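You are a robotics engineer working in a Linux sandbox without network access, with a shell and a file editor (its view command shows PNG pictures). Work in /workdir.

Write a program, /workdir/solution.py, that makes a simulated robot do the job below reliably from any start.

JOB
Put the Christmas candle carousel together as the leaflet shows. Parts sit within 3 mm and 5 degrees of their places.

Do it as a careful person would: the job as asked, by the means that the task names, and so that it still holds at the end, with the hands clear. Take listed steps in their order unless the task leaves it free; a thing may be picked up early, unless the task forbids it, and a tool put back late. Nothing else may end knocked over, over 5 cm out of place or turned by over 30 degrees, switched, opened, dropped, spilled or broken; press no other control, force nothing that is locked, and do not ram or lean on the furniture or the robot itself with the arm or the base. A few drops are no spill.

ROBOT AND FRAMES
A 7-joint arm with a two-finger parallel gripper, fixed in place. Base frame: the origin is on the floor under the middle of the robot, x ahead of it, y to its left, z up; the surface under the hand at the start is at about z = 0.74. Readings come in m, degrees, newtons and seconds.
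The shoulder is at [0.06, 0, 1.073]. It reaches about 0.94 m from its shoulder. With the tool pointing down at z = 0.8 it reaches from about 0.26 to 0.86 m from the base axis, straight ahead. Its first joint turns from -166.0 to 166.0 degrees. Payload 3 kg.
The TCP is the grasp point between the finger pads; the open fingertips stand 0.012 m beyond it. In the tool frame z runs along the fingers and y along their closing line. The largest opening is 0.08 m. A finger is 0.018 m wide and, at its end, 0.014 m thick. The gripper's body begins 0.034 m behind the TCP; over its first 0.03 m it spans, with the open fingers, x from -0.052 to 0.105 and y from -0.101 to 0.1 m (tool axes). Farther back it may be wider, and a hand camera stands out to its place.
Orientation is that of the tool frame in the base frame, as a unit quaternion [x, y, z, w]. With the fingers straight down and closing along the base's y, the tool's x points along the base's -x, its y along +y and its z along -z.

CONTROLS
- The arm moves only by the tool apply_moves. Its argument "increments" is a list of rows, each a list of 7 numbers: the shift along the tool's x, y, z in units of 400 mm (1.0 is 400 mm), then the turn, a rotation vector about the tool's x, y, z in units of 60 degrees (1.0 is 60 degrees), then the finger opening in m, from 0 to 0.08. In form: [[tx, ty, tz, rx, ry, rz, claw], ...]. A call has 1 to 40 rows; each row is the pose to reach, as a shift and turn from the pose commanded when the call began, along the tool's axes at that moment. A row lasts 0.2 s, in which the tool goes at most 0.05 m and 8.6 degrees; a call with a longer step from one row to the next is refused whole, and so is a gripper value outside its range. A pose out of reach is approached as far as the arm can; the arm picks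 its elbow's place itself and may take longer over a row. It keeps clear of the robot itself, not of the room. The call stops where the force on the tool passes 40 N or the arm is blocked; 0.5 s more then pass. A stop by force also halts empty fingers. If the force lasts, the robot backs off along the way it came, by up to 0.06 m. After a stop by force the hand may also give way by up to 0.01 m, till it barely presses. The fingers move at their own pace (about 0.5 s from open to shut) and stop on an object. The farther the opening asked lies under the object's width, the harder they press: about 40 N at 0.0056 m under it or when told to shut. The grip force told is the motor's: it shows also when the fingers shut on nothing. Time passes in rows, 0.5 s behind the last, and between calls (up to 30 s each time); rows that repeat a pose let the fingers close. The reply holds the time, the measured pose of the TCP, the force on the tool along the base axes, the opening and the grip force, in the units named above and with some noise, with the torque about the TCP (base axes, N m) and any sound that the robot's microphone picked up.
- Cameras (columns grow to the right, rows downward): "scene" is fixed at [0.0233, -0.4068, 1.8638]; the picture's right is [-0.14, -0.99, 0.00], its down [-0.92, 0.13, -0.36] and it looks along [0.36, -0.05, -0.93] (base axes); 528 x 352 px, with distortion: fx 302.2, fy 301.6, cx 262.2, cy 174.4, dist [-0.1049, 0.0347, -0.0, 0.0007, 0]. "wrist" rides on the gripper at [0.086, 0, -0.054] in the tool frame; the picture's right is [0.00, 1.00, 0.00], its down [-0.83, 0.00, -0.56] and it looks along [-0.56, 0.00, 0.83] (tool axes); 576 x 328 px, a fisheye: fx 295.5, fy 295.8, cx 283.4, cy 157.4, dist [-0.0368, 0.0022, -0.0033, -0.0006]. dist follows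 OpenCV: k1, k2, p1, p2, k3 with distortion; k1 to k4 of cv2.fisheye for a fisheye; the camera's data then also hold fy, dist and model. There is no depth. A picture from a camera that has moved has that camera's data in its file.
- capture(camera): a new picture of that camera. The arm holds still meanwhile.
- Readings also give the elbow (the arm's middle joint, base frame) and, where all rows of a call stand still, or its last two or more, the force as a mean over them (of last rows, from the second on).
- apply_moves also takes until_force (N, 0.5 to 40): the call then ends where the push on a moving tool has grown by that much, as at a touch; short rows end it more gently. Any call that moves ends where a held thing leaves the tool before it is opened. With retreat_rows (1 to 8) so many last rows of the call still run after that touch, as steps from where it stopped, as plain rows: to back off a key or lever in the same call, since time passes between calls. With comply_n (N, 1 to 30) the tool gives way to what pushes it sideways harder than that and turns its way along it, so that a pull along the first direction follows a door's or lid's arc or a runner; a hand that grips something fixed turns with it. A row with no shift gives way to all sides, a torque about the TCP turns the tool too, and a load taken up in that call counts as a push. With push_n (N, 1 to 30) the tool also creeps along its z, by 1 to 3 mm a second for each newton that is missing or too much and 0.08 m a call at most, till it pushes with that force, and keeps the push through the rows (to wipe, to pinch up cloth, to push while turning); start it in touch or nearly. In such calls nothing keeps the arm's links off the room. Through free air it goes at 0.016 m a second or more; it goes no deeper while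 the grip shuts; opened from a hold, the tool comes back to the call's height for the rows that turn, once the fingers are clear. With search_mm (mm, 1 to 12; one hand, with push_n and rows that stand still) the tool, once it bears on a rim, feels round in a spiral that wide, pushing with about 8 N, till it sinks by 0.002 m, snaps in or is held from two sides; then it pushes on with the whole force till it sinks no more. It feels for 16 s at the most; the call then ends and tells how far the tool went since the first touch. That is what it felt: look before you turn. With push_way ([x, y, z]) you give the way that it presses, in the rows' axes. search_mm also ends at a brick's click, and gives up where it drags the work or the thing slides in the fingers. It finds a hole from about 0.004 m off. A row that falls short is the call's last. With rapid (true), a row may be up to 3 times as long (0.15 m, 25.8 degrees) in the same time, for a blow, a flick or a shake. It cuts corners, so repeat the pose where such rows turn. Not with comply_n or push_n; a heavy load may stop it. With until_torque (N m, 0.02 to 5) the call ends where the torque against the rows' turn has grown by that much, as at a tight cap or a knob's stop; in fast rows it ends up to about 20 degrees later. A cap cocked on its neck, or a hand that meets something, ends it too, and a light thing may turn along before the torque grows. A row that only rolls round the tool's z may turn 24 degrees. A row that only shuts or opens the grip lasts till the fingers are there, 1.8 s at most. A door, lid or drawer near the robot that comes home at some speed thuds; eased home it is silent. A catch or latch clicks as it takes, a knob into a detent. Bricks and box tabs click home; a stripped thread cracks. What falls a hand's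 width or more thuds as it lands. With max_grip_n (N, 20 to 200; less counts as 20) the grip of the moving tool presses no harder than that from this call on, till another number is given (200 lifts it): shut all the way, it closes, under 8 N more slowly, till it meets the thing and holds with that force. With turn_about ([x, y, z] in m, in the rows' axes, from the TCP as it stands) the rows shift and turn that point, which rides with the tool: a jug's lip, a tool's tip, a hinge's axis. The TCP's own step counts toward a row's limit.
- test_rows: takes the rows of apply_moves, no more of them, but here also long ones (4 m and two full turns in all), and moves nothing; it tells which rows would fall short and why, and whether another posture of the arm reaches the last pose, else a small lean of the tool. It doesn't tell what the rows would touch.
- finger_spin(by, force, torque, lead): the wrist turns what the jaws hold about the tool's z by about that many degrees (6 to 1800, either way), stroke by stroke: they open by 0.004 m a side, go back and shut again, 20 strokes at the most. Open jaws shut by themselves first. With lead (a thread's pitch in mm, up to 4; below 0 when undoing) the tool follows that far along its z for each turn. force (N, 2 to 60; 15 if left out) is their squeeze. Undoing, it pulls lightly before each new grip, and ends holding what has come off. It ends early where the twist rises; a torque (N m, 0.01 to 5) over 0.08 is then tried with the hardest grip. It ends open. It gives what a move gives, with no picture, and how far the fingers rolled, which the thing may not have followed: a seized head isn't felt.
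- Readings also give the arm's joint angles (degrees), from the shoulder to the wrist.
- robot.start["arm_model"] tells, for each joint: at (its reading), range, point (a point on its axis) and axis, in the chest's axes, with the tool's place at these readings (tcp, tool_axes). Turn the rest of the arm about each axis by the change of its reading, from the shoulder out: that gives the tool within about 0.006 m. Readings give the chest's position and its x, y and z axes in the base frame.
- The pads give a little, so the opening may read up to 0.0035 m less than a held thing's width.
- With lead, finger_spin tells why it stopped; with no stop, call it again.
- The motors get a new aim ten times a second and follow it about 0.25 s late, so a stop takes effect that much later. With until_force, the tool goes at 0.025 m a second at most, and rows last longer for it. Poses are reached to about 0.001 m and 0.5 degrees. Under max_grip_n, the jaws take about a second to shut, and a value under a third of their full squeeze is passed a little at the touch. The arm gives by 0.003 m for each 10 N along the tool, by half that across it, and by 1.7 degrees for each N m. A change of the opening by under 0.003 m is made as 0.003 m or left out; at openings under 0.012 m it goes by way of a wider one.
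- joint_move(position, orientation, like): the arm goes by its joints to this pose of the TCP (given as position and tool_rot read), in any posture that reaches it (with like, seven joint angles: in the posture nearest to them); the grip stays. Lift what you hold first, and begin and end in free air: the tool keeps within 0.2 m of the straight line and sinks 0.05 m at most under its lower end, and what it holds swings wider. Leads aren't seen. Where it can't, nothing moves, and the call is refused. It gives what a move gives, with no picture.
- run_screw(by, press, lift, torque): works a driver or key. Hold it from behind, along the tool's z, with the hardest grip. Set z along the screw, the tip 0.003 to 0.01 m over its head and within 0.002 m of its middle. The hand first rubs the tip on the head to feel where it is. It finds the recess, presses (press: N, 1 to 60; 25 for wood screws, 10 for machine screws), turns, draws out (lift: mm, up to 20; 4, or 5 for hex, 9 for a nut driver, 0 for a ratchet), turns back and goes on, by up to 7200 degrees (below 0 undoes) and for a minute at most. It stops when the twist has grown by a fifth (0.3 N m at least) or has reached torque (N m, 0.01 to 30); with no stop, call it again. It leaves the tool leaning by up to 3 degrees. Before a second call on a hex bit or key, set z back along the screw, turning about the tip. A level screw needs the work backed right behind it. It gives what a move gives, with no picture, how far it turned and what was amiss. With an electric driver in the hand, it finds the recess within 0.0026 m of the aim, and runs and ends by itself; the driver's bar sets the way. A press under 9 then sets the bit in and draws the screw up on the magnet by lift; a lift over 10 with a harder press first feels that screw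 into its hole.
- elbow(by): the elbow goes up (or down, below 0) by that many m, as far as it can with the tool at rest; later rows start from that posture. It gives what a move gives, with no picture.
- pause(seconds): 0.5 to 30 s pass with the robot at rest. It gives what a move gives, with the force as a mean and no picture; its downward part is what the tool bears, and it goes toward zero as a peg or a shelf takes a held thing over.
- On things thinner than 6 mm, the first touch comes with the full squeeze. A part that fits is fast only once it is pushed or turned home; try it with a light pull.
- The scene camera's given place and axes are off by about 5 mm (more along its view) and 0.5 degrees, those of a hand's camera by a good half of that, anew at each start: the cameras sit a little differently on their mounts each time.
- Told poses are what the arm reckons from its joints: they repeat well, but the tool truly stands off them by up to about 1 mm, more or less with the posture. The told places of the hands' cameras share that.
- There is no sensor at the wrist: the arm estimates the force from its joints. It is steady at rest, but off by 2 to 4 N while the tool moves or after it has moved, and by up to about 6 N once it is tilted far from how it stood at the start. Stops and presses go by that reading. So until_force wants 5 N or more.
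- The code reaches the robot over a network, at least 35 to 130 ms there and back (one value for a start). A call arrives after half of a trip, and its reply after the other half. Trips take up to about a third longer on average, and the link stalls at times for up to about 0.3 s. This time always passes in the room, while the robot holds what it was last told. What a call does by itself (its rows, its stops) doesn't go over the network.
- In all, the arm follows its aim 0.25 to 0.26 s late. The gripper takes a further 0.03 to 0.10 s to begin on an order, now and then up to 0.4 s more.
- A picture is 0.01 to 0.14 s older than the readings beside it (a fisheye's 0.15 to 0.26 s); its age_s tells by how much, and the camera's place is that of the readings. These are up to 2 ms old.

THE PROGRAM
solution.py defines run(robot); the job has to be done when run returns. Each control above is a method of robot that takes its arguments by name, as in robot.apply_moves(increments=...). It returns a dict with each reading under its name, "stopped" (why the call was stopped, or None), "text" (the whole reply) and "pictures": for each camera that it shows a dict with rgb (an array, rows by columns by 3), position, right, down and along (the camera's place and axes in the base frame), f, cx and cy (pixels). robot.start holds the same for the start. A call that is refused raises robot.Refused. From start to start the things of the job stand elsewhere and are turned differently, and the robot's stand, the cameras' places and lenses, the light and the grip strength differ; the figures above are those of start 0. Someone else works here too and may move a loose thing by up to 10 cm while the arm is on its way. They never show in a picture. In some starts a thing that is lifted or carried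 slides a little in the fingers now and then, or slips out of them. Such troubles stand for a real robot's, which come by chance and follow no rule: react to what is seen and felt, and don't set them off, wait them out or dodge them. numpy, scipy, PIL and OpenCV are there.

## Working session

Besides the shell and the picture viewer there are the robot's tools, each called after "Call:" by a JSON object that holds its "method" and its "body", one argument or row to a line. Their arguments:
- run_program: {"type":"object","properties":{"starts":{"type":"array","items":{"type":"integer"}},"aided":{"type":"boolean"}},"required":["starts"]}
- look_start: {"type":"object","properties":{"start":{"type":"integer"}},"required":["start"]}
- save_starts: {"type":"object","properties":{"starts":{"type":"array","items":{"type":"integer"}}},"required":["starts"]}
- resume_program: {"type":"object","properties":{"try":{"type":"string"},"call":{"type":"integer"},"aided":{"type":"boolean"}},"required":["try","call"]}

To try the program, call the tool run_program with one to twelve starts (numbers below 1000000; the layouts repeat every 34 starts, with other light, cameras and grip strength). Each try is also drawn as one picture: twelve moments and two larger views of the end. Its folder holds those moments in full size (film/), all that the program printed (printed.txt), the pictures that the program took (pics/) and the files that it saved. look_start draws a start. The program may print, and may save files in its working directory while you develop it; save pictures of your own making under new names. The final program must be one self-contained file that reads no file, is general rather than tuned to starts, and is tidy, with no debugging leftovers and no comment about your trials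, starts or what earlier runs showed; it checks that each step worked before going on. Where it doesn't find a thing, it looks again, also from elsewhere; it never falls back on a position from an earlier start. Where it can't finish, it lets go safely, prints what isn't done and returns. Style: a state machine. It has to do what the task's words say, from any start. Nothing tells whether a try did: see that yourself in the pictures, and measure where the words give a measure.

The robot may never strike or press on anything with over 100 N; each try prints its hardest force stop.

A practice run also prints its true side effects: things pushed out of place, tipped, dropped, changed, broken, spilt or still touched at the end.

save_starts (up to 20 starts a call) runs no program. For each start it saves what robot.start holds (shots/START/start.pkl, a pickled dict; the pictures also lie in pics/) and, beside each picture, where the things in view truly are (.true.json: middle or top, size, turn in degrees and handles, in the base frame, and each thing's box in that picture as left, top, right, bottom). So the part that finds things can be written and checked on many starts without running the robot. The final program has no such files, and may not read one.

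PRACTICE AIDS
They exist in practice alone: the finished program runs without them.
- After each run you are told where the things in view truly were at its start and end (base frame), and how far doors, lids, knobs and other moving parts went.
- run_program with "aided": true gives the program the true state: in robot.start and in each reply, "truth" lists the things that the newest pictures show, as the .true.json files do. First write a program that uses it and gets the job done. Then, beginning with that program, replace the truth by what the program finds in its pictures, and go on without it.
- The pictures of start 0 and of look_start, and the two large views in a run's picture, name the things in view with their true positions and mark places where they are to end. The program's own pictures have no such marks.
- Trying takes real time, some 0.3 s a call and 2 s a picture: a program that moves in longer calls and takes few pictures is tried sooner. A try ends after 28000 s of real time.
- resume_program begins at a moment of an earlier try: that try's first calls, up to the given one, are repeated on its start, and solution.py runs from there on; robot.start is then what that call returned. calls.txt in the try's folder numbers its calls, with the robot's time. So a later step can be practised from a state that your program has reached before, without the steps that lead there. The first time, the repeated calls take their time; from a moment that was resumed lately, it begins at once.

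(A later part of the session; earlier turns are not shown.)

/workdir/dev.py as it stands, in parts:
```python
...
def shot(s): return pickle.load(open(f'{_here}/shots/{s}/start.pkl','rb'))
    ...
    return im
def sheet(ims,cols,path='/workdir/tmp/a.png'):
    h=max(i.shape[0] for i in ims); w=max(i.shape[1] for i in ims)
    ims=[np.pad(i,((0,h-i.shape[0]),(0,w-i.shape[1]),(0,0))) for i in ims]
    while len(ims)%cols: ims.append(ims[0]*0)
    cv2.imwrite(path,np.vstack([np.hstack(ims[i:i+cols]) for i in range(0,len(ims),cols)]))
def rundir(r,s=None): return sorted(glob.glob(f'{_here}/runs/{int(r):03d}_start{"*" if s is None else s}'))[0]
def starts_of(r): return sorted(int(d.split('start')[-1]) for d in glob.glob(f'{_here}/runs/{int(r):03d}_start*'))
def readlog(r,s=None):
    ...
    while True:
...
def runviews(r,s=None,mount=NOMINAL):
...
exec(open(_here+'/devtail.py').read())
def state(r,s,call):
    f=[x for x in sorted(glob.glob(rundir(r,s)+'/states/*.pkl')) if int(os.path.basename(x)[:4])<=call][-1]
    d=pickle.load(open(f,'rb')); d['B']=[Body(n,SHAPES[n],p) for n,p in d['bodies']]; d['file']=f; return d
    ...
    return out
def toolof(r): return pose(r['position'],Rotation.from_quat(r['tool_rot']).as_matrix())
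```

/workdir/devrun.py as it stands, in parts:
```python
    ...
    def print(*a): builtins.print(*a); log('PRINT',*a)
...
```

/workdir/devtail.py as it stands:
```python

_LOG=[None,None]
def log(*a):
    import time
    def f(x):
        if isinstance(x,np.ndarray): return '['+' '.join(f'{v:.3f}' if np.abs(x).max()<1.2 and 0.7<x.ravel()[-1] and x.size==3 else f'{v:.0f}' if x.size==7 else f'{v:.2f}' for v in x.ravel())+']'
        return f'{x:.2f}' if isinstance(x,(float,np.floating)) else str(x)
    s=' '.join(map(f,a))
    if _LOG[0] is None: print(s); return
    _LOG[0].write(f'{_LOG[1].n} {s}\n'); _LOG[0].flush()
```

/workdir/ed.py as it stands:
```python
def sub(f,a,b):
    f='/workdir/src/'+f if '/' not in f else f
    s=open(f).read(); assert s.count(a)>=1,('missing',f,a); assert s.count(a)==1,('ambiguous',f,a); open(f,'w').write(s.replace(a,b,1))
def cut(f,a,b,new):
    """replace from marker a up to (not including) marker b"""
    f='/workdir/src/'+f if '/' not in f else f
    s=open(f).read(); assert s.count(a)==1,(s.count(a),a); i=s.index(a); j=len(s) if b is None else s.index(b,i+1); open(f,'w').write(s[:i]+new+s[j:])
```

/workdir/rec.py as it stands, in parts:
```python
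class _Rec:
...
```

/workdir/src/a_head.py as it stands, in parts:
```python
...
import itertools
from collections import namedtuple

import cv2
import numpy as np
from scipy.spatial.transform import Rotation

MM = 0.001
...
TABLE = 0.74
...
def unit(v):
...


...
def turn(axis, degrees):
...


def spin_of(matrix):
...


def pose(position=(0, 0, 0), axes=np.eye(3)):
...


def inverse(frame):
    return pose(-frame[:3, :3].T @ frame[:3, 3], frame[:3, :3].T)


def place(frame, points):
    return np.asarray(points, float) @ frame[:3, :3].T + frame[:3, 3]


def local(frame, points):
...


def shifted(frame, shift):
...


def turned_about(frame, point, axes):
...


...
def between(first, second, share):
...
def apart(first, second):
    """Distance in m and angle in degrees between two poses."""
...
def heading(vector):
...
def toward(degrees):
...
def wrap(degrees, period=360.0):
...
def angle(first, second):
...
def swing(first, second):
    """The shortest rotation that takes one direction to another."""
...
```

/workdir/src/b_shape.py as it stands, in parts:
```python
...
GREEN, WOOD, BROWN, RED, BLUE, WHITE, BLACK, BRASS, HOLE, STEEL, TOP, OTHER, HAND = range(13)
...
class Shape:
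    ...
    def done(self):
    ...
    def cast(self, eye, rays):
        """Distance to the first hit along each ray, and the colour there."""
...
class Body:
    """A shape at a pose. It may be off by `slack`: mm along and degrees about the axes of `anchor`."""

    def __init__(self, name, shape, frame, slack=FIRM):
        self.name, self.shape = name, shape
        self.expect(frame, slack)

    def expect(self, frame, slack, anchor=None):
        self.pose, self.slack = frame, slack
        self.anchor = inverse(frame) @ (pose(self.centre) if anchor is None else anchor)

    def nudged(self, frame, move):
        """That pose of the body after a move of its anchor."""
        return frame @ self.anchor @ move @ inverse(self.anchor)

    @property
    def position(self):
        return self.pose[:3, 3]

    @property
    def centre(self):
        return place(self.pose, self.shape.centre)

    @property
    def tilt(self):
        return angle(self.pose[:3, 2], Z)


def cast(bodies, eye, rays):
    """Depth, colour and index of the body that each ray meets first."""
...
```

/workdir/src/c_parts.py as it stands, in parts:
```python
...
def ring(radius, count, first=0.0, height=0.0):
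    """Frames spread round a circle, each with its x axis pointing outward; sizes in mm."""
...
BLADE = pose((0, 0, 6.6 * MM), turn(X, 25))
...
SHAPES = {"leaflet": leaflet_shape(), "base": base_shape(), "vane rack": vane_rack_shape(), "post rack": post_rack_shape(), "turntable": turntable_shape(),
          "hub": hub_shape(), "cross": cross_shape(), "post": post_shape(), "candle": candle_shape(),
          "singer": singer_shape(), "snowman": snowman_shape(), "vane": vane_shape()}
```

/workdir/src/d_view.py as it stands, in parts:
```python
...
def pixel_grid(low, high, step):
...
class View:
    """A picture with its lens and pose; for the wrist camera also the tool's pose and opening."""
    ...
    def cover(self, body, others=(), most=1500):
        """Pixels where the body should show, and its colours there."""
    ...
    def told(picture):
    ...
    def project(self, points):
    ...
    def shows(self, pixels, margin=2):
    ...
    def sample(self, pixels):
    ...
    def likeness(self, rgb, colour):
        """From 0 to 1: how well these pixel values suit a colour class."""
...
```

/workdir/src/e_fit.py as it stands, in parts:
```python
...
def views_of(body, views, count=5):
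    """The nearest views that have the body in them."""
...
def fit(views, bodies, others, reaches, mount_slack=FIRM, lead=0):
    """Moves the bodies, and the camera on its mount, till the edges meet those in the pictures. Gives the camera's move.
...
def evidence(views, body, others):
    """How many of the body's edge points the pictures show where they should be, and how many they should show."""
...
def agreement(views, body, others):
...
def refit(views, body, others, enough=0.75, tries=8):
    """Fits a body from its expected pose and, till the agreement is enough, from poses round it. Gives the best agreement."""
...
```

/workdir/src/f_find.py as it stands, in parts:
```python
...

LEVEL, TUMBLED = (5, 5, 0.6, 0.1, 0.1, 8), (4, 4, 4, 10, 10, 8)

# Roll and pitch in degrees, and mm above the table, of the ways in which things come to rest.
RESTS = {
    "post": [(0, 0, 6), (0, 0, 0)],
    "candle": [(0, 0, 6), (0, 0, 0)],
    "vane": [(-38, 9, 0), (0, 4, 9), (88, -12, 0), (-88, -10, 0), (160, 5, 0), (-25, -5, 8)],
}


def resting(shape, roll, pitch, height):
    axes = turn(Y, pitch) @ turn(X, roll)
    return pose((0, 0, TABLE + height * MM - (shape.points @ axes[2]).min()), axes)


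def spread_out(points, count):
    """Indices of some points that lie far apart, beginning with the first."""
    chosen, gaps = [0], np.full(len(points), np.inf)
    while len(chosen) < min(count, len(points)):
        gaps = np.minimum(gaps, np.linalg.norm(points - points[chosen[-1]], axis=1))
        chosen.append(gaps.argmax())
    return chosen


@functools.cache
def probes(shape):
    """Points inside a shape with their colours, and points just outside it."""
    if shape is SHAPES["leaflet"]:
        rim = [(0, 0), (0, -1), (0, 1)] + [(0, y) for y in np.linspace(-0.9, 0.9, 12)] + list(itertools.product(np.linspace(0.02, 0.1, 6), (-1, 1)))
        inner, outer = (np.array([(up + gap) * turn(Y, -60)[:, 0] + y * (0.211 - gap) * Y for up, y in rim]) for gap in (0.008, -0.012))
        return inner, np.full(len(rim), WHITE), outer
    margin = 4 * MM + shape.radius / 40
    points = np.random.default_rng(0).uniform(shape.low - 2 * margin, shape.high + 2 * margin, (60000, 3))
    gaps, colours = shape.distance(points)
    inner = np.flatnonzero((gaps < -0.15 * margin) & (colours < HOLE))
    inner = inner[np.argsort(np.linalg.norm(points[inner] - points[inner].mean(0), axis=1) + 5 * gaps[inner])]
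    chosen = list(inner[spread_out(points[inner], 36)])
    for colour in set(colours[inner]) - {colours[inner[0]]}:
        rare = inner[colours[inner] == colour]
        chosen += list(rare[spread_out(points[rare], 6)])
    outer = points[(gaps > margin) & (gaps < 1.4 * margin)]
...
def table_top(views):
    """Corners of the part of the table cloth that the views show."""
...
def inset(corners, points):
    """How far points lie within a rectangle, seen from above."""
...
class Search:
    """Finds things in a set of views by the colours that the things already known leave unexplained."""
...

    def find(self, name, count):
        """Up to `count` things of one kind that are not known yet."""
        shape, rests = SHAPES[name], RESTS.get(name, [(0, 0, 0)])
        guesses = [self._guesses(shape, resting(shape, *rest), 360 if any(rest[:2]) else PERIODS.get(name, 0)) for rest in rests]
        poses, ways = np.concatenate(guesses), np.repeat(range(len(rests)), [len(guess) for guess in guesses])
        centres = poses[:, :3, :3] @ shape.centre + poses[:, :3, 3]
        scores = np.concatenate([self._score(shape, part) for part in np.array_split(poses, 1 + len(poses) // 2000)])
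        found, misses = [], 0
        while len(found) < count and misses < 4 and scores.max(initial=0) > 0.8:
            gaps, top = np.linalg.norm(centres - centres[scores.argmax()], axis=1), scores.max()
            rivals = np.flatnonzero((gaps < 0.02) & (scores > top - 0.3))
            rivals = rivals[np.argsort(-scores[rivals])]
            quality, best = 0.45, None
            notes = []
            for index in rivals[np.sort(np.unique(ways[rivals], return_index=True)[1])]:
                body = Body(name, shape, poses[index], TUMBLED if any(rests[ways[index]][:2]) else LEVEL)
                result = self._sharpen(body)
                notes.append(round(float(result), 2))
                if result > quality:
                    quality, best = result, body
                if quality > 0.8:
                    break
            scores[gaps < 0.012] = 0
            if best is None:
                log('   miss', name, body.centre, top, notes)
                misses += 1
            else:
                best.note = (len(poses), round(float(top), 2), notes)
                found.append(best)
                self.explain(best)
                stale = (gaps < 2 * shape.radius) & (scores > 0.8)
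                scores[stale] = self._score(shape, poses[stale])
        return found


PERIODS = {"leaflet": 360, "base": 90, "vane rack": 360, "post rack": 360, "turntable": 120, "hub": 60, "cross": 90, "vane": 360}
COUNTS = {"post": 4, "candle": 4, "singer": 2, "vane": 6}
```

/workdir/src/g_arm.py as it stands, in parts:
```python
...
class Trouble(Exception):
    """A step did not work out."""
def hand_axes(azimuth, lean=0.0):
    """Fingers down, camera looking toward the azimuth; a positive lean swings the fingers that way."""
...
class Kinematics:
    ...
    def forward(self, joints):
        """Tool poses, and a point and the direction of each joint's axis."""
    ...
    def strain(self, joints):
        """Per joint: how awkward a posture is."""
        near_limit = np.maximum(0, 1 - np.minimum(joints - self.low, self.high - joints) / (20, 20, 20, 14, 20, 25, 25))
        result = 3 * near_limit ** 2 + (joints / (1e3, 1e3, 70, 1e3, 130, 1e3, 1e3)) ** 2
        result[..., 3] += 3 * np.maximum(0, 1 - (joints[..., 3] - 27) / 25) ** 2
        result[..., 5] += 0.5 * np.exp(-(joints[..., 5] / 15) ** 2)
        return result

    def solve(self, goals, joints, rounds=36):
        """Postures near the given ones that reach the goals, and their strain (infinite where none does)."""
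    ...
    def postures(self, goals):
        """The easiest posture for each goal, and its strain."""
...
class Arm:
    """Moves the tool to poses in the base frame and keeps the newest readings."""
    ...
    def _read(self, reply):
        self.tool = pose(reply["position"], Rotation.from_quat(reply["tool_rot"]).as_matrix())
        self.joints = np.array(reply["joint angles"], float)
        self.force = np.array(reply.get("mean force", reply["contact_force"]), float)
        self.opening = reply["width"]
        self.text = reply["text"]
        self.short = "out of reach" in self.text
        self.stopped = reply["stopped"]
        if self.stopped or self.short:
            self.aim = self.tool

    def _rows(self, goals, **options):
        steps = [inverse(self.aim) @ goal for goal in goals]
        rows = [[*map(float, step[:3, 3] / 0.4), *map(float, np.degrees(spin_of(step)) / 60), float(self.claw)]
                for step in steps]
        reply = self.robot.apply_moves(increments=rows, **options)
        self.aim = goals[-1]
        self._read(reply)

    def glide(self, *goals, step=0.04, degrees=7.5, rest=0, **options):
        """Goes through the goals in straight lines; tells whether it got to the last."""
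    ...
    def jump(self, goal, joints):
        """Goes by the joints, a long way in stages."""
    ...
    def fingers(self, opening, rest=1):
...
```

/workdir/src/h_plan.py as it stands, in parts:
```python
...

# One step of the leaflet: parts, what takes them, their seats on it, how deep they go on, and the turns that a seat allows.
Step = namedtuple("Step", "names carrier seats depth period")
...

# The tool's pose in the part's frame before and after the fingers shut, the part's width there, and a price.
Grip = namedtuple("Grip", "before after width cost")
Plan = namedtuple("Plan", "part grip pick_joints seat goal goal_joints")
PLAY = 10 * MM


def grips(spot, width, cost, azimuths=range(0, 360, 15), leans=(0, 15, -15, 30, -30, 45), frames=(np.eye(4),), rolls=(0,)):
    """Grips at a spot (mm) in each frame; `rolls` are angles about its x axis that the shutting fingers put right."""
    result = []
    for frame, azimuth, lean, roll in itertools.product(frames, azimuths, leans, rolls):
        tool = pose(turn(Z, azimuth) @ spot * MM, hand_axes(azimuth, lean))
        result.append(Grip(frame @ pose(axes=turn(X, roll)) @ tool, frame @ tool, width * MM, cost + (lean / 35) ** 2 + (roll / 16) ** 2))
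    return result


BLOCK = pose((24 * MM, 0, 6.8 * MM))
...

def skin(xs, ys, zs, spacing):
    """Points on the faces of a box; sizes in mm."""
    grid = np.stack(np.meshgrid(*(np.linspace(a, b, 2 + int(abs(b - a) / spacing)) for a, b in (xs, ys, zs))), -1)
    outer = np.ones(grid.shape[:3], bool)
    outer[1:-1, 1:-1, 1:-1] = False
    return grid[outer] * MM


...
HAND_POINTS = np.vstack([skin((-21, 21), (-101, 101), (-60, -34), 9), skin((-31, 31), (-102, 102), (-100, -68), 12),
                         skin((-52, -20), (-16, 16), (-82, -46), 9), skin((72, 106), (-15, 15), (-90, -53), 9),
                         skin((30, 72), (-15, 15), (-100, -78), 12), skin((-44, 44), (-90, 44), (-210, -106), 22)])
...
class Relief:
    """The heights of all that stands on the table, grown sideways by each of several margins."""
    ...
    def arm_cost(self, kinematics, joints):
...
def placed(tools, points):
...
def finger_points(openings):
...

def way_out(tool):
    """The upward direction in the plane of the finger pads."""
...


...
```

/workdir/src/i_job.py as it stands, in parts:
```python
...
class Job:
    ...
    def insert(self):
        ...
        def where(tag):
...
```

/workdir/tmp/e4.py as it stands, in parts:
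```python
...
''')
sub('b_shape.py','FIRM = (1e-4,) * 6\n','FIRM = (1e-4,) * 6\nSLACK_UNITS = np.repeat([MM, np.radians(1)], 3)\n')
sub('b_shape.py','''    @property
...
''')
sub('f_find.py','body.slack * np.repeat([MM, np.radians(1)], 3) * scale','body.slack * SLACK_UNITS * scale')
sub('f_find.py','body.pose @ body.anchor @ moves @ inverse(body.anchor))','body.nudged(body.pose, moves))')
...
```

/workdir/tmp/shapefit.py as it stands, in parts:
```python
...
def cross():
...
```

```bash
cd /workdir && mkdir -p old && cp -r src old/src_v1 && cat > tmp/e6.py <<'E'
import sys; sys.path.insert(0,'/workdir')
from ed import *
sub('a_head.py','''def inverse(frame):
    return pose(-frame[:3, :3].T @ frame[:3, 3], frame[:3, :3].T)


''','')
sub('a_head.py','import numpy as np\n','import numpy as np\nfrom numpy.linalg import inv as inverse\n')
sub('a_head.py','from collections import namedtuple\n','from collections import namedtuple\nfrom dataclasses import dataclass\n')
sub('b_shape.py','''    @property
    def tilt(self):
        return angle(self.pose[:3, 2], Z)

''','')
sub('g_arm.py','(1e3, 1e3, 70, 1e3, 130, 1e3, 1e3)','(1e3, 1e3, 50, 1e3, 75, 1e3, 1e3)')
sub('g_arm.py','''        self.aim = goals[-1]
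        self._read(reply)
''','''        start, self.aim = self.aim, goals[-1]
        self._read(reply)
        if "on the row's line" in self.text:
            way = (goals[-1] - start)[:3, 3]
            self.aim = between(start, goals[-1], np.clip((self.tool - start)[:3, 3] @ way / (way @ way + 1e-12), 0, 1))
''')
sub('g_arm.py','''        self.force = np.array(reply.get("mean force", reply["contact_force"]), float)
''','''        self.force = np.array(reply.get("mean force", reply["contact_force"]), float) #dev
''')
sub('g_arm.py','''        self.stopped = reply["stopped"]
''','''        self.stopped = reply["stopped"]
        log("HEARD", [line for line in self.text.split("\\n") if "sound" in line.lower() or "heard" in line.lower()]) if "sound" in self.text.lower() or "heard" in self.text.lower() else 0
''')
s=open('/workdir/src/e_fit.py').read()
s+='''def likenesses(view, pixels):
    """For each pixel: how well it suits each colour class."""
    return view.likeness(view.sample(pixels)[:, None], np.minimum(np.arange(HAND + 1), OTHER))


def is_gone(views, body, others):
    """Whether the pictures show the body's place, but neither its edges nor its colours."""
    gain, count = 0.0, 0
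    for view in views_of(body, views):
        rest = [other for other in (*others, *view.hand) if other is not body]
        pixels, own = view.cover(body, rest)
        behind, suits = cast(rest, view.eye, view.rays(pixels))[1], likenesses(view, pixels)
        rows = np.flatnonzero((own != behind) & (np.maximum(own, behind) < OTHER) & view.shows(pixels))
        gain, count = gain + np.sum(suits[rows, own[rows]] - 2 * suits[rows, behind[rows]]), count + len(rows)
    return count > 40 and gain < 0 and agreement(views, body, others) < 0.4


def best_move(views, movers, others, moves):
    """Of several moves of some bodies, the first of those after which their colours suit the pictures best."""
    random, scores = np.random.default_rng(0), np.linspace(1, 0, len(moves))
    points = np.vstack([place(body.pose, body.shape.points) for body in movers])
    points = np.vstack([place(move, random.choice(points, 1 + 3000 // len(moves))) for move in moves])
    for view in views:
        pixels = view.project(points)
        pixels = pixels[view.shows(pixels)]
        rays, suits = view.rays(pixels), likenesses(view, pixels)
        depth, behind, _ = cast([body for body in (*others, *view.hand) if body not in movers], view.eye, rays)
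        for number, move in enumerate(moves):
            hit, own, _ = cast(movers, local(move, view.eye), rays @ move[:3, :3])
            scores[number] += suits[np.arange(len(rays)), np.where(hit < depth, own, behind)].sum()
    return moves[scores.argmax()]


'''
open('/workdir/src/e_fit.py','w').write(s)
E
python3 tmp/e6.py && python3 - <<'E'
import sys; sys.path.insert(0,'/workdir')
from dev import *
from scipy.spatial import ConvexHull
sh=SHAPES['vane']
# pitch at which tab/block end and blade both touch, per roll
for roll in (-60,-50,-45,-38,-30,-25,-12,0,12,20,28,33,45,88,-88,160):
    best=min(np.arange(-25,25,0.25),key=lambda p: place(resting(sh,roll,p,0),np.array([42,0,5.5])*MM)[2])
    print(roll,best,round((place(resting(sh,roll,best,0),np.array([42,0,5.5])*MM)[2]-TABLE)/MM,1))
L=readlog(13,8); print(L[61][2]['text'])
for r in (11,12,13):
  for s in starts_of(r):
    for it in readlog(r,s):
      if isinstance(it[2],dict):
        for l in it[2]['text'].split('\n'):
          if 'sound' in l.lower() or 'heard' in l.lower() or 'thud' in l: print(r,s,it[3],l)
E
```

```text
-60 0.25 12.7
-50 4.75 12.6
-45 6.75 12.5
-38 9.25 12.2
-30 11.25 12.2
-25 12.0 12.3
-12 11.25 13.8
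0 9.0 15.5
12 6.5 17.2
20 4.75 18.0
28 2.75 18.4
33 1.25 18.6
45 -1.5 18.3
88 -10.75 11.9
-88 -10.5 11.6
160 5.25 8.5
time: 102.3
position: [0.4905, -0.0184, 0.8832]
tool_rot: [0.194, 0.981, -0.001, 0.001]
contact_force: [-0.9, 1.0, 0.8]
mean force: [-0.9, 1.0, 0.77]
moment: [0.05, -0.3, 0.25]
width: 0.0265
grasp_force: 0.1
joint angles: [-2.7, 0.7, 0.2, 150.7, -0.3, 28.4, 20.2]
elbow: [0.146, -0.0042, 1.3878]
joints allow a turn about the tool's z of: [90.0, -230.0]
chest position: [-0.0001, 0.0001, 1.073]
chest axes: [[1.0, 0.0, 0.0], [0.0, 1.0, 0.0], [0.0, 0.0, 1.0]]
13 1 226 heard: thud
13 5 234 heard: thud
```

```bash
cd /workdir && cat > tmp/e7.py <<'E'
import sys; sys.path.insert(0,'/workdir')
from ed import *
cut('f_find.py','LEVEL, TUMBLED','def spread_out','''LEVEL, TUMBLED = (5, 5, 0.6, 0.1, 0.1, 8), (4, 4, 4, 10, 10, 8)
FOUND = 0.45
COUNTS = {name: 1 for name in SHAPES} | {"post": 4, "candle": 4, "singer": 2, "vane": 6}
PERIODS = {"leaflet": 360, "base": 90, "vane rack": 360, "post rack": 360, "turntable": 120, "hub": 60, "cross": 90, "vane": 360}

# Roll and pitch in degrees, and mm above the table, of the ways in which things are laid out, and in which they lie after a fall.
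RESTS = {name: [(0, 0, 0)] for name in SHAPES} | {
    "post": [(0, 0, 6), (0, 0, 0)],
    "candle": [(0, 0, 6), (0, 0, 0)],
    "vane": [(-38, 9, 0), (0, 4, 9), (89, -11, 0), (-89, -11, 0), (160, 5, 0), (-25, -5, 8)],
}
FALLS = {
    "turntable": [(0, 106, 0), (0, 0, 22)],
    "hub": [(180, 0, 0), (0, 90, 0)],
    "cross": [(180, 0, 0)],
    "post": [(0, 90.6, 0), (0, 90.6, 18), (0, 0, 18)],
    "candle": [(0, 90, 0), (0, 90, 18), (0, 0, 18)],
    "singer": [(0, 96.6, 0), (0, 96.6, 18), (0, 0, 18), (0, 0, 28)],
    "snowman": [(0, 96.8, 0), (0, 96.8, 18), (0, 0, 18), (0, 0, 28)],
}


def resting(shape, roll, pitch, height):
    axes = turn(Y, pitch) @ turn(X, roll)
    return pose((0, 0, TABLE + height * MM - (shape.points @ axes[2]).min()), axes)


def settled(body):
    """The body's pose with the exact tilt and height of the rest that it is near."""
    frame = body.pose
    if body.name not in PERIODS and abs(frame[2, 2]) < 0.9:
        frame = frame @ pose(axes=turn(Z, heading(-frame[2, :2])))
    for rest in RESTS[body.name] + FALLS.get(body.name, []):
        exact = resting(body.shape, *rest)
        if angle(frame[2, :3], exact[2, :3]) < 5:
            frame = turned_about(frame, body.centre, swing(frame[:3, :3] @ exact[2, :3], Z))
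            rise = place(exact, body.shape.centre)[2] - body.centre[2]
            if abs(rise) < 2.8 * MM:
                return shifted(frame, rise * Z)
    return frame


''')
cut('f_find.py','PERIODS = {"leaflet": 360, "base": 90, "vane rack": 360, "post rack": 360, "turntable": 120, "hub": 60, "cross": 90, "vane": 360}\nCOUNTS',None,'')
sub('f_find.py','''    def find(self, name, count):
        """Up to `count` things of one kind that are not known yet."""
        shape, rests = SHAPES[name], RESTS.get(name, [(0, 0, 0)])
''','''    def find(self, name, count, rests):
        """Up to `count` things of one kind that are not known yet."""
        shape = SHAPES[name]
''')
sub('f_find.py','''            quality, best = 0.45, None
            notes = []
''','''            quality, best = FOUND, None
''')
sub('f_find.py','''                notes.append(round(float(result), 2))
''','')
sub('f_find.py','''                log('   miss', name, body.centre, top, notes)
''','''                log('   miss', name, body.centre, top)
''')
sub('f_find.py','''                best.note = (len(poses), round(float(top), 2), notes)
''','')
E
python3 tmp/e7.py
cat > src/f_kit.py <<'E'
# ---------------------------------------------------------------- the leaflet's steps and the state of the work

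@dataclass(eq=False)
class Seat:
    """A part's place: its frame on the carrier, how deep the part goes on, and the angle between the turns it may have."""

    names: tuple
    carrier: str
    frame: np.ndarray
    depth: float
    period: int


STEPS = [[Seat(names, carrier, frame, depth * MM, period) for frame in frames] for names, carrier, frames, depth, period in (
    (("turntable",), "base", ring(0, 1, 0, 22), 52.2, 15),
    (("singer", "snowman"), "turntable", ring(30, 3, 0, 6), 9.4, 15),
    (("post",), "base", ring(62, 4, 0, 18), 15.6, 15),
    (("cross",), "base", ring(0, 1, 0, 123.2), 13.8, 90),
    (("candle",), "base", ring(83, 4, 45, 18), 14.8, 15),
    (("hub",), "turntable", ring(0, 1, 30, 133.7), 15.3, 15),
    (("vane",), "hub", ring(17.5, 6, 0, 23), 16.1, 360),
)]
ROTOR = {"turntable": STEPS[1], "hub": STEPS[6]}


def turning(point, degrees):
    return turned_about(np.eye(4), point, turn(Z, degrees))


class Bench:
    """What is known of the table: its corners, the things on it, and which of them sit in their seats."""

    def __init__(self, table):
        self.table, self.bodies, self.seated = table, [], {}

    def named(self, *names):
        return [body for body in self.bodies if body.name in names]

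    def loose(self, *names):
        return [body for body in self.named(*names) if body not in self.seated.values()]

    def missing(self):
        return {name: count - len(self.named(name)) for name, count in COUNTS.items() if count > len(self.named(name))}

    def carrier(self, seat):
        return self.named(seat.carrier)[0]

    def open_seats(self):
        """The empty seats of the first step that is not done."""
        empty = ([seat for seat in step if seat not in self.seated] for step in STEPS)
        empty = ([seat for seat in step if seat not in self.seated] for n, step in enumerate(STEPS) if n not in SKIP) #dev
        return next(filter(None, empty), [])

    def stack(self, body):
        """The body and all that sits on it."""
        return [body] + [rider for seat, part in self.seated.items() if seat.carrier == body.name for rider in self.stack(part)]

    def move(self, body, motion):
        for rider in self.stack(body):
            rider.pose = motion @ rider.pose

    def follow(self, views, body, motions):
        self.move(body, best_move(views_of(body, views, 2) or views[-1:], self.stack(body), self.bodies, motions))

    def unseat(self, body):
        riders = self.stack(body)
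        self.seated = {seat: part for seat, part in self.seated.items() if part not in riders}

    def sits(self, body, seat):
        offset = inverse(self.carrier(seat).pose @ seat.frame) @ body.pose
        askew = abs(wrap(heading(offset[:3, 0]), seat.period)) if seat.period >= 90 else 0
        return np.linalg.norm(offset[:3, 3]) < 3 * MM and max(askew, angle(offset[:3, 2], Z)) < 5

    def locate(self, views, body):
        """Fits a body that should be near its known pose; tells whether it is there."""
        start = body.pose #dev
        if body.name in ROTOR:
            self.follow(views, body, [turning(body.position, degrees) for degrees in sorted(range(-180, 180, 6), key=abs)])
        known = body.pose
        body.expect(settled(body), (3, 3, 1, 0.2, 0.2, 4) if body.pose[2, 2] > 0.996 and body.name != "vane" else (3, 3, 1.5, 4, 3, 3))
        quality = refit(views, body, self.bodies, 0.65)
        fitted, body.pose = body.pose, known
        if quality > FOUND:
            self.move(body, fitted @ inverse(known))
        log("locate", body.name, (place(fitted, body.shape.centre) - place(start, body.shape.centre)) / MM, np.degrees(spin_of(fitted @ inverse(start))), quality)
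        return quality > FOUND

    def confirm(self, views, seat):
        """Tells whether a part sits in its seat; if not, it counts as loose from now on."""
        body = self.seated[seat]
        home = body.pose
        body.expect(home, (0.7, 0.7, 1.5, 1, 1, 2))
        astray = refit(views, body, self.bodies, 0.6) > 0.6 and not self.sits(body, seat)
        log("confirm", body.name, (inverse(home) @ body.pose)[:3, 3] / MM, np.degrees(spin_of(inverse(home) @ body.pose)), agreement(views, body, self.bodies), astray, is_gone(views, body, self.bodies))
        if not astray:
            body.pose = home
        if astray or is_gone(views, body, self.bodies):
            self.unseat(body)
        return seat in self.seated

    def seek(self, views):
        """Looks for all that is missing: as it was laid out, else as it may have fallen."""
        search = Search(views, self.bodies, self.table)
        for rests in (RESTS, FALLS):
            for name, count in self.missing().items():
                if name in rests:
                    self.bodies += search.find(name, count, rests[name])

    def review(self, views):
        """Follows what has moved, and seeks what is no longer where it was."""
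        for base in self.named("base"):
            if views_of(base, views) and not self.locate(views, base):
                for reach in (0.125, 0.025):
                    self.follow(views, base, [pose((*shift, 0)) for shift in pixel_grid((-5, -5), (6, 6), 1) * reach / 5])
                self.follow(views, base, [turning(base.position, degrees) for degrees in range(-45, 45, 5)])
                self.locate(views, base)
        for seat in itertools.chain(*STEPS):
            if seat in self.seated and views_of(self.seated[seat], views):
                if self.seated[seat].name in ROTOR:
                    self.locate(views, self.seated[seat])
                self.confirm(views, seat)
        for body in self.loose(*set(SHAPES) - {"base"}):
            if evidence(views, body, self.bodies)[1] > 30 and not self.locate(views, body):
                self.bodies.remove(body)
        if self.missing():
            log("missing", self.missing())
            self.seek(views)
        for seat in itertools.chain(*STEPS):
            for body in self.loose(*seat.names):
                if seat not in self.seated and self.named(seat.carrier) and self.sits(body, seat):
                    self.seated[seat] = body


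E
cat > tmp/e8.py <<'E'
import sys; sys.path.insert(0,'/workdir')
from ed import *
cut('h_plan.py','# One step of the leaflet','def grips','''# The tool's pose in the part's frame before and after the fingers shut, the part's width there, and a price.
Grip = namedtuple("Grip", "before after width cost")
# A part's pose in a seat or, with no seat, on the table.
Goal = namedtuple("Goal", "seat pose cost")
Plan = namedtuple("Plan", "cost part grip pick_joints seat goal goal_joints")
PLAY, STANDOFF = 10 * MM, 60 * MM


''')
cut('h_plan.py','BLOCK = ','def skin','''BLOCK = pose((22 * MM, 0, 6.8 * MM))
GRIPS = {
    "turntable": grips((0, 0, 122), 16, 0),
    "singer": grips((0, 0, 46), 15, 0, leans=(0, 20, 35, 40, 45)),
    "snowman": grips((0, 0, 41), 17.6, 0, leans=(0, 20, 35, 40, 45)),
    "post": grips((0, 0, 97), 17.6, 0),
    "cross": grips((0, 0, 14), 13, 0, (0,), (0,), ring(38, 4)) + grips((0, 0, 16), 13, 1.5, (0, 180), (0, 15, -15), ring(38, 4)),
    "candle": grips((0, 0, 55), 13.6, 0),
    "hub": grips((0, 0, 17), 53.8, 0),
    "vane": [grip for height in (7, 9) for grip in grips((0, 0, height), 11.6, (height - 7) / 4, (0,), (0, 10, -10), (BLOCK,),
                                                         (0, 7, -7, 14, -14, 19, 25, 30))],
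}

# Grips that serve only to lay a part down elsewhere, and the rests in which it may be let go there.
SPARE_GRIPS = {
    "vane": grips((0, 0, 8), 11.6, 0.5, (0, 180), (0, 10, -10, 22, -22), (BLOCK,), (0, 10, -10, 20, 30))
    + grips((0, 0, 24), 2.3, 0, (0, 180), (0, 15, -15), (BLADE @ pose((78 * MM, 0, 0), turn(X, -90)),), (0, 10, -10)),
}
RELEASES = {"vane": [(-25, 12, 1), (-12, 11, 1), (0, 9, 1), (28, 3, 1)]}


''')
cut('h_plan.py','def way_out',None,'''def stand_off(tool):
    """The pose from which the open fingers slide down along their pads to this one."""
    return shifted(tool, STANDOFF * unit(Z - tool[2, 1] * tool[:3, 1]))


class Planner:
    """Chooses parts, grips, seats and ways so that the arm is at ease and keeps clear of things."""

    SPIN_COST = 1.0

    def __init__(self, kinematics, bench):
        self.kinematics, self.bench = kinematics, bench
        self.random = np.random.default_rng(0)

    def relief(self, without=(), extra=()):
        return Relief([body for body in (*self.bench.bodies, *extra) if body not in without], self.bench.table)

    def rate(self, relief, tools, openings):
        """The price of each tool pose, and the posture in which the arm stands off from it."""
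        _, first, back = np.unique(np.round(tools.reshape(-1, 16) + 0.1234567, 4), axis=0, return_index=True, return_inverse=True)
        tools, openings = tools[first], openings[first]
        costs, joints = np.full(len(tools), np.inf), np.zeros((len(tools), 7))
        for part in np.array_split(np.flatnonzero(tools[:, 2, 2] < -0.3), 1 + len(tools) // 300):
            costs[part] = (relief.cost(placed(tools[part], finger_points(openings[part])), 0)
                           + relief.cost(placed(tools[part], HAND_POINTS), 0.5))
        free = np.flatnonzero(np.isfinite(costs))
        if len(free):
            low, low_strain = self.kinematics.postures(tools[free])
            above = np.array([stand_off(tool) for tool in tools[free]])
            joints[free], strain = self.kinematics.solve(above, low, 16)
            costs[free] += np.maximum(strain, low_strain) + relief.arm_cost(self.kinematics, low)
            costs[free[np.isinf(relief.cost(placed(above, HAND_POINTS), 0.5))]] = np.inf
        return costs[back], joints[back]

    def best(self, parts, goals, choices, whim=0.0):
        """The cheapest plan to bring one of some like parts to one of the goals; `whim` is a random extra price on grips."""
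        before, after, widths, prices = map(np.array, zip(*choices))
        prices = prices + whim * self.random.random(len(prices)) + np.array([[goal.cost] for goal in goals])
        tools = np.concatenate([goal.pose @ after for goal in goals])
        goal_costs, goal_joints = self.rate(self.relief(parts[:1] * (len(parts) == 1)), tools, np.tile(widths + PLAY, len(goals)))
        plans = []
        for part in parts:
            pick_costs, pick_joints = 0.0, [None]
            if part in self.bench.bodies:
                pick_costs, pick_joints = self.rate(self.relief([part]), settled(part) @ before, widths + PLAY)
            costs = goal_costs.reshape(prices.shape) + prices + pick_costs
            goal, grip = np.unravel_index(costs.argmin(), costs.shape)
            plans.append(Plan(costs.min(), part, choices[grip], pick_joints[grip], *goals[goal][:2], goal_joints[costs.argmin()]))
        return cheapest(plans)

    def turn_costs(self, name, frame, seats):
        """For each seat of the turntable or hub, and each 15 degrees of its turn: how much dearer it is to fill than at best."""
        relief = self.relief(self.bench.stack(self.bench.named(name)[0]), [Body(name, SHAPES[name], frame)])
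        first = ROTOR[name][0]
        _, after, widths, prices = map(np.array, zip(*GRIPS[first.names[-1]]))
        tools = np.concatenate([frame @ turned @ first.frame @ after for turned in ring(0, 24)])
        costs = np.minimum(20, (self.rate(relief, tools, np.tile(widths + PLAY, 24))[0].reshape(24, -1) + prices).min(1))
        log("turn costs", name, costs.round(1).tolist())
        return np.array([np.roll(costs, -round(heading(seat.frame[:3, 0]) / 15)) for seat in seats]) - costs.min()

    def spin_for(self, seats):
        """By how many degrees to turn the turntable so that a figure's seat is easy to reach."""
        costs = self.turn_costs("turntable", self.bench.carrier(seats[0]).pose, seats)
        turns = wrap(15.0 * np.arange(24))
        best = np.argmin(np.minimum(costs, self.SPIN_COST).sum(0) + np.abs(turns) / 2000)
        return turns[best] if costs[:, 0].min() > self.SPIN_COST else 0.0

    def seat_goals(self, seats):
        name, carrier = seats[0].names[0], self.bench.carrier(seats[0])
        turns = ring(0, 360 // seats[0].period)
        costs = np.zeros(len(turns))
        if name in ROTOR:
            later = self.turn_costs(name, carrier.pose @ seats[0].frame, ROTOR[name])
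            costs = np.minimum(later, self.SPIN_COST if name == "turntable" else np.inf).sum(0)
        return [Goal(seat, carrier.pose @ seat.frame @ turned, cost) for seat in seats for turned, cost in zip(turns, costs - costs.min())]

    def table_goals(self, part):
        """Poses for a part at the roomiest spot in easy reach."""
        table = self.bench.table
        spots = np.insert(pixel_grid(table.min(0), table.max(0), 0.02), 2, TABLE, 1)
        others = np.vstack([place(body.pose, body.shape.points[::9]) for body in self.bench.bodies if body is not part])
        room = np.minimum(KDTree(others[:, :2]).query(spots[:, :2])[0], inset(table, spots))
        reach = np.linalg.norm((spots - self.kinematics.shoulder)[:, :2], axis=1)
        way = np.linalg.norm(spots - part.centre, axis=1)
        spot = spots[np.argmax(np.minimum(room, 0.13) - 1.5 * (reach - 0.5) ** 2 - 0.03 * way)]
        rests = [resting(part.shape, *rest) for rest in RELEASES.get(part.name, [(0, 0, 0)])]
        frames = [turned @ rest for turned in ring(0, 12) for rest in rests]
        return [Goal(None, shifted(frame, (spot - place(frame, part.shape.centre)) * (1, 1, 0)), 0.0) for frame in frames]

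    def ladder(self, tool, joints):
        """Poses straight above a tool pose that the arm reaches with ease, each with its posture."""
        rungs, bound = [(tool, joints)], self.kinematics.strain(joints).sum() + 1.5
        while tool[2, 3] < TABLE + 0.42:
            tool = shifted(tool, 0.04 * Z)
            (joints,), (strain,) = self.kinematics.solve([tool], [joints], 12)
            if strain > bound or np.abs(joints - rungs[-1][1]).max() > 25:
                break
            rungs.append((tool, joints))
        return rungs

    def route(self, start, end, load, floor):
        """Poses with postures from above the start to above the end, between which the joints swing clear of everything."""
        relief, ladders = self.relief(), [self.ladder(*start), self.ladder(*end)]
        points = np.vstack([HAND_POINTS, finger_points(0.08)[0], finger_points(0.02)[0], load])
        best, least = None, np.inf
        for detour, height in itertools.product((False, True), np.arange(floor, TABLE + 0.46, 0.04)):
            stops = [next((rung for rung in rungs if rung[0][2, 3] >= height), rungs[-1]) for rungs in ladders]
            if detour:
                high = [(heading(tool[:2, 3] - self.kinematics.shoulder[:2]), 0, 0, 105, 0, 75, joints[6]) for tool, joints in stops]
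                stops[1:1] = zip(self.kinematics.forward(high)[0], np.array(high))
            path = np.vstack([np.linspace(first[1], second[1], 40) for first, second in zip(stops, stops[1:])])
            nearness = relief.cost(placed(self.kinematics.forward(path)[0], points), 2).max()
            cost = 4 * nearness + 0.3 * relief.arm_cost(self.kinematics, path).max() + 0.5 * detour + height - floor
            if cost < least:
                best, least = stops, cost
            if cost < 0.5 and not nearness:
                break
        if least > 5:
            raise Trouble("the arm finds no clear way")
        log("route", least, len(best)) if least > 0.5 else 0
        return best


def cheapest(plans):
    return min(plans, key=lambda plan: plan.cost)


''')
sub('a_head.py','from scipy.spatial.transform','from scipy.spatial import KDTree\nfrom scipy.spatial.transform')
E
python3 tmp/e8.py
cat > src/i_job.py <<'E'
# ---------------------------------------------------------------- the job

class Job:
    """A state machine: each state is a method that returns the next one."""

    PATIENCE, ROUNDS = 8, 150
    # Where each try at a seat aims, in mm along and across the camera's view.
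    NUDGES = ((0, 0), (0, 0), (0.7, 0), (-0.7, 0), (0, 0.6), (0, -0.6), (1.6, 0), (-1.6, 0))

    def __init__(self, robot):
        self.robot, self.arm = robot, Arm(robot)
        self.scene = View(robot.start["pictures"]["scene"])
        self.bench = Bench(table_top([self.scene]))
        self.planner = Planner(self.arm.kinematics, self.bench)
        self.mount = inverse(self.arm.tool) @ View.told(robot.start["pictures"]["wrist"])
        self.centred = False
        self.plan = self.held = None
        self.troubles = self.pokes = self.rounds = 0

    def run(self, state):
        while state:
            try:
                state = state()
            except (Trouble, self.robot.Refused) as trouble:
                print(f"{state.__name__}: {trouble}")
                self.troubles += 1
                state = None if state == self.finish else self.finish if self.troubles > self.PATIENCE + 3 else self.recover
        for step in STEPS:
            count = sum(seat not in self.bench.seated for seat in step)
            if count:
                print(f"Not done: {count} x {' or '.join(step[0].names)} on the {step[0].carrier}")

    # ---- looking

    def look(self):
        self.arm.rest()
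        picture = self.robot.capture(camera="wrist")["pictures"]["wrist"]
        view = View(picture, self.arm.tool @ self.mount, self.arm.tool, self.arm.opening, 1.5 if self.bench.bodies else 4, self.bench.table)
        if self.held is not None:
            view.hand.append(Body(self.plan.part.name, self.plan.part.shape, view.tool @ self.held))
        return view

    def overlook(self, point, yaw=0):
        """A view of a point on the table from high above."""
        shoulder, height = self.arm.kinematics.shoulder, 0.39 if self.held is None else 0.47
        bearing, distance = heading(point[:2] - shoulder[:2]), np.linalg.norm(point[:2] - shoulder[:2])
        for limit in (0.56, 0.5, 0.44):
            radius = np.clip(distance, 0.44, limit) if yaw else np.clip(distance - 0.12, 0.33, limit)
            axes = hand_axes(bearing + yaw, -20 if yaw else np.clip(np.degrees(np.arctan2(distance - radius, height)) - 29, -22, 15))
            eye = shoulder * (1, 1, 0) + radius * toward(bearing) + (TABLE + height) * Z
            tool = pose(eye - axes @ self.mount[:3, 3], axes)
            joints, strain = self.arm.kinematics.postures([tool])
            if np.isfinite(strain[0]):
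                break
        self.travel(tool, joints[0], TABLE + 0.29)
        return self.look()

    def look_round(self, point, spread=0.13):
        left = np.cross(Z, unit(point * (1, 1, 0)))
        return [self.overlook(point + side * left + self.jitter()) for side in (-spread, spread)]

    def tour(self):
        """Views of the whole table."""
        table = self.bench.table
        middle, along = table.mean(0), unit(max(np.diff(table, axis=0), key=np.linalg.norm))
        back = along[::-1] * (1, -1) * np.sign(along[::-1] * (1, -1) @ middle)
        front, left = middle + back * ((table - middle) @ back).min(), back[::-1] * (-1, 1)
        stations = ((0.3, 0.14, 0), (0.42, 0.38, 0), (0.14, 0.38, 0), (-0.14, 0.38, 0), (-0.42, 0.38, 0),
                    (-0.3, 0.14, 0), (-0.1, 0.22, -85), (0.1, 0.22, 85))
        return [self.overlook(front + side * left + depth * back + self.jitter()[:2], yaw) for side, depth, yaw in stations]

    def jitter(self):
        """Makes a repeated look come from elsewhere."""
        return self.planner.random.uniform(-0.025, 0.025, 3) * min(self.troubles, 3)

    def expect(self, views, body):
        if not self.bench.locate(views, body):
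            raise Trouble(f"the {body.name} is not where it was")

    def measure_hold(self):
        """Finds how the part lies in the fingers now. Gives the view."""
        view = self.look()
        if self.arm.opening < 0.4 * self.plan.grip.width:
            raise Trouble(f"the {self.plan.part.name} has left the fingers")
        load = view.hand[-1]
        expected = best = load.pose
        quality = agreement([view], load, self.bench.bodies)
        notes = [quality] #dev
        for slack, tries, gain in (((1, 0.3 if self.centred else 2, 0.7, 1, 1, 0.7), 1, 0.0), ((3, 0.5, 3, 2, 6, 1), 8, 0.07)):
            load.expect(expected, slack, view.tool)
            result = refit([view], load, self.bench.bodies, 0.8, tries)
            notes.append(result) #dev
            if result > quality + gain:
                best, quality = load.pose, result
        load.pose = best
        change = inverse(view.tool) @ best @ inverse(self.held)
        log("hold", change[:3, 3] / MM, np.degrees(spin_of(change)), np.array(notes + [0]), 'foot', (change @ self.held - self.held)[:3, 3] / MM, self.arm.opening / MM)
        if not self.centred and quality > 0.7:
            # The fingers centre what they hold, so a sideways offset is the camera's.
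            centring, self.centred = pose(-change[1, 3] * Y), True
            self.mount, change = centring @ self.mount, centring @ change
            view.camera = view.tool @ self.mount
        self.held = change @ self.held
        self.plan.part.pose = load.pose = view.tool @ self.held
        return view

    # ---- moving

    def travel(self, goal, joints, floor=TABLE + 0.12):
        load = np.zeros((0, 3)) if self.held is None else place(self.held, self.plan.part.shape.points[::5])
        (top, _), *stops = self.planner.route((self.arm.aim, self.arm.joints), (goal, joints), load, floor)
        self.arm.move(top)
        for stop in stops:
            self.arm.jump(*stop)
        self.arm.move(goal, until_force=15)

    def target(self, height=0.0):
        """The tool's pose with the held part that high above its goal."""
        goal = self.plan.goal
        if self.plan.seat:
            return self.bench.carrier(self.plan.seat).pose @ shifted(goal, height * Z) @ inverse(self.held)
        return shifted(goal, height * Z) @ inverse(self.held)

    def height(self):
        return (self.arm.tool - self.target())[2, 3]

    def lower(self, height, step, force):
        """Goes straight down to that height above the goal, or till the part bears on something."""
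        way = self.target(height)[2, 3] - self.arm.aim[2, 3]
        if way < 0:
            self.arm.glide(shifted(self.arm.aim, way * Z), step=step, until_force=force)
        log("lower", force, (self.arm.tool - self.target())[:3, 3] / MM, self.arm.force, bool(self.arm.stopped))

    def let_go(self):
        self.arm.fingers(max(self.arm.opening, self.plan.grip.width) + PLAY, 3)
        self.plan.part.pose, self.held = self.arm.tool @ self.held, None
        self.bench.bodies.append(self.plan.part)
        self.arm.move(stand_off(self.arm.aim), step=0.015)

    def adopt(self, plan):
        if np.isinf(plan.cost):
            raise Trouble(f"there is no way to handle the {plan.part.name}")
        self.plan, self.pokes = plan, 0
        if plan.seat:
            self.plan = plan._replace(goal=inverse(self.bench.carrier(plan.seat).pose) @ plan.goal)
        log("PLAN", plan.part.name, plan.part.centre, plan.cost, 'seat' if plan.seat else 'TABLE', plan.grip.after[:3, 3] / MM, 'lean', np.degrees(np.arcsin(-plan.grip.after[2, 0])), 'roll', apart(plan.grip.before, plan.grip.after)[1], plan.pick_joints, plan.goal_joints)

    # ---- states

    def survey(self):
        """Finds the table and all on it, and fits the camera's place on the hand."""
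        bench, shoulder = self.bench, self.arm.kinematics.shoulder[:2]
        views = [self.overlook(shoulder + 0.48 * unit(bench.table.mean(0) - shoulder))]
        bench.table = table_top([self.scene] + views)
        views += self.tour()
        bench.table = table_top(views)
        for view in views:
            view.table = bench.table
        for _ in range(2):
            bench.bodies = []
            bench.seek(views)
            self.mount = self.mount @ fit(views, bench.named("base", *GRIPS), bench.bodies, (5, 3, 2), (4, 4, 4, 0.5, 0.5, 0.5))
        log("survey", len(bench.bodies), self.mount[:3, 3] / MM, min(agreement(views, b, bench.bodies) for b in bench.bodies))
        return self.choose

    def choose(self):
        """Plans the next part of the leaflet; one that cannot go straight to its seat is first laid down elsewhere."""
        bench, planner, seats = self.bench, self.planner, self.bench.open_seats()
        self.rounds += 1
        if self.troubles > self.PATIENCE or self.rounds > self.ROUNDS:
            return self.finish
        if not seats:
            return self.inspect
        names, whim = [name for name in seats[0].names if bench.loose(name)], 0.7 * max(0, self.troubles - 1)
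        if not names or not bench.named(seats[0].carrier):
            raise Trouble(f"not in sight: {', '.join(bench.missing())}")
        if seats[0] in ROTOR["turntable"] and planner.spin_for(seats):
            return self.spin
        goals = planner.seat_goals(seats)
        plan = cheapest(planner.best(bench.loose(name), goals, GRIPS[name], whim) for name in names)
        if np.isinf(plan.cost):
            plan = cheapest(planner.best([part], planner.table_goals(part), GRIPS[part.name] + SPARE_GRIPS.get(part.name, []), whim)
                            for part in bench.loose(*names))
        self.adopt(plan)
        return self.pick

    def spin(self):
        """Turns the turntable by its shaft till an empty peg faces the arm."""
        turntable, seats = self.bench.named("turntable")[0], self.bench.open_seats()
        degrees = self.planner.spin_for(seats)
        grip = pose((0, 0, 0.128), hand_axes(heading(turntable.position - self.arm.kinematics.shoulder) + 45 - degrees / 2))
        above = stand_off(shifted(grip, turntable.position))
        self.arm.fingers(0.04)
        self.travel(above, self.arm.kinematics.postures([above])[0][0])
        self.expect([self.look()], turntable)
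        self.arm.move(shifted(grip, turntable.position), until_force=10)
        self.arm.fingers(0.014, 4)
        self.arm.move(*(turning(turntable.position, share * degrees) @ self.arm.aim for share in (0.5, 1)))
        self.arm.fingers(0.03, 3)
        self.arm.move(stand_off(self.arm.aim), step=0.015)
        self.bench.move(turntable, turning(turntable.position, degrees))
        self.expect([self.look()], turntable)
        log("SPUN", degrees)
        return self.choose

    def pick(self):
        """Looks at the part from close by, grips it and lifts it."""
        part, grip = self.plan.part, self.plan.grip
        planned = settled(part) @ grip.before
        self.arm.fingers(grip.width + PLAY)
        self.travel(stand_off(planned), self.plan.pick_joints)
        views = [self.look()]
        self.expect(views, part)
        tool = settled(part) @ grip.before
        if np.any(np.greater(apart(planned, tool), (0.01, 10))):
            return self.choose
        self.arm.move(stand_off(tool))
        self.arm.move(tool, step=0.01, until_force=10)
        self.expect(views + [self.look()], part)
        self.arm.fingers(0, 4)
        offset = inverse(self.arm.tool) @ part.pose @ grip.before
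        log("grasp", self.arm.opening / MM, offset[:3, 3] / MM, np.degrees(spin_of(offset)), self.arm.force)
        if not max(0.4 * grip.width, grip.width - 4 * MM) < self.arm.opening < grip.width + 6 * MM:
            raise Trouble(f"the fingers missed the {part.name}")
        self.held = pose(offset[:3, 3] * (1, 0, 1), spin(spin_of(offset) * Y)) @ inverse(grip.after)
        self.bench.bodies.remove(part)
        self.arm.move(shifted(self.arm.aim, 0.05 * Z), step=0.01)
        self.measure_hold()
        return self.carry

    def carry(self):
        goal = self.target(0.045 + self.plan.seat.depth if self.plan.seat else 0.04)
        self.travel(goal, self.arm.kinematics.solve([goal], [self.plan.goal_joints], 16)[0][0])
        return self.align if self.plan.seat else self.set_down

    def align(self):
        """Comes down to just above the seat, comparing the held part with the carrier on the way."""
        seat, views = self.plan.seat, []
        for gap in (8 * MM, 3 * MM):
            views.append(self.measure_hold())
            self.expect(views, self.bench.carrier(seat))
            ahead = turn(Z, heading(self.arm.tool[:3, 1]) - 90)
            goal = shifted(self.target(seat.depth + gap), ahead @ (*self.NUDGES[self.pokes], 0) * MM)
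            if apart(self.arm.aim, goal)[1] > 20:
                raise Trouble(f"the {self.plan.part.name} or its seat has turned")
            self.arm.move(shifted(goal, max(0, self.arm.aim[2, 3] - goal[2, 3]) * Z), goal, step=0.01, degrees=4, rest=1)
        return self.push

    def push(self):
        """Feels whether the part enters, and only then presses it home."""
        depth = self.plan.seat.depth
        self.lower(depth - 8 * MM, 1.2 * MM, 6)
        if self.height() < depth - 4.5 * MM:
            for force in (7, 16, 28):
                self.lower(-force * 0.4 * MM, 2 * MM, force)
                if self.height() < 0.5 * MM + force * 0.05 * MM:
                    return self.release
        self.pokes += 1
        self.arm.move(shifted(self.arm.aim, (depth + 0.02 - self.height()) * Z), step=0.006)
        if self.pokes == len(self.NUDGES):
            raise Trouble(f"the {self.plan.part.name} does not go in")
        return self.align

    def release(self):
        """Lets go and sees whether the part sits."""
        seat, part = self.plan.seat, self.plan.part
        self.let_go()
        part.pose, self.bench.seated[seat] = self.bench.carrier(seat).pose @ self.plan.goal, part
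        views = [self.look()]
        self.bench.locate(views, self.bench.carrier(seat))
        if not self.bench.confirm(views, seat):
            raise Trouble(f"the {part.name} does not sit")
        log("SEATED", part.name, "pokes", self.pokes)
        self.troubles = 0
        return self.choose

    def set_down(self):
        self.measure_hold()
        self.arm.move(self.target(0.012), step=0.01)
        self.lower(0, 2 * MM, 6)
        self.let_go()
        self.bench.bodies.remove(self.plan.part)
        self.bench.review(self.look_round(self.plan.part.centre))
        self.troubles += 1
        return self.choose

    def recover(self):
        """Backs away and looks at how things are now, near by at first and then all over the table."""
        self.arm.rest()
        spot = self.arm.tool[:3, 3]
        if self.held is not None and self.arm.opening < 0.4 * self.plan.grip.width:
            self.held = None
        if self.held is None and self.arm.claw < self.arm.opening + MM:
            self.arm.fingers(self.arm.opening + PLAY / 2, 3)
        if spot[2] < TABLE + 0.25:
            self.arm.glide(stand_off(self.arm.aim), step=0.015)
        if not self.bench.bodies:
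            return self.survey
        self.bench.review(self.look_round(spot))
        if self.bench.missing() or self.troubles % 3 == 0:
            self.bench.review(self.tour())
        return self.choose if self.held is None else self.reconsider

    def reconsider(self):
        """Plans anew with the part in the hand; after repeated trouble it is laid down, to be gripped afresh."""
        part, seats = self.plan.part, self.bench.open_seats()
        hold = [Grip(inverse(self.held), inverse(self.held), self.plan.grip.width, 0.0)]
        plan = None
        if self.troubles < 3 and seats and part.name in seats[0].names:
            plan = self.planner.best([part], self.planner.seat_goals(seats), hold)
        if plan is None or np.isinf(plan.cost):
            plan = self.planner.best([part], self.planner.table_goals(part), hold)
        self.adopt(plan)
        return self.carry

    def inspect(self):
        self.bench.review(self.look_round(self.bench.named("base")[0].centre, 0.2))
        return self.choose if self.bench.open_seats() else self.finish

    def finish(self):
        """Puts down whatever is still held and lifts the hand clear."""
        if self.held is not None:
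            self.arm.glide(shifted(self.arm.aim, (TABLE - self.arm.aim[2, 3]) * Z), step=0.004, until_force=6)
            self.let_go()
        self.arm.move(self.planner.ladder(self.arm.aim, self.arm.joints)[-1][0])


def run(robot):
    job = Job(robot)
    job.run(job.survey)
E
cat > devrun.py <<'E'

def run(robot):
    import pickle,time,os,traceback,builtins
    global print
    r=_Rec(robot); _LOG[:]=open('notes.txt','w'),r; t0=time.time()
    def print(*a): builtins.print(*a); log('PRINT',*a)
    os.makedirs('states',exist_ok=True)
    if RESUME:
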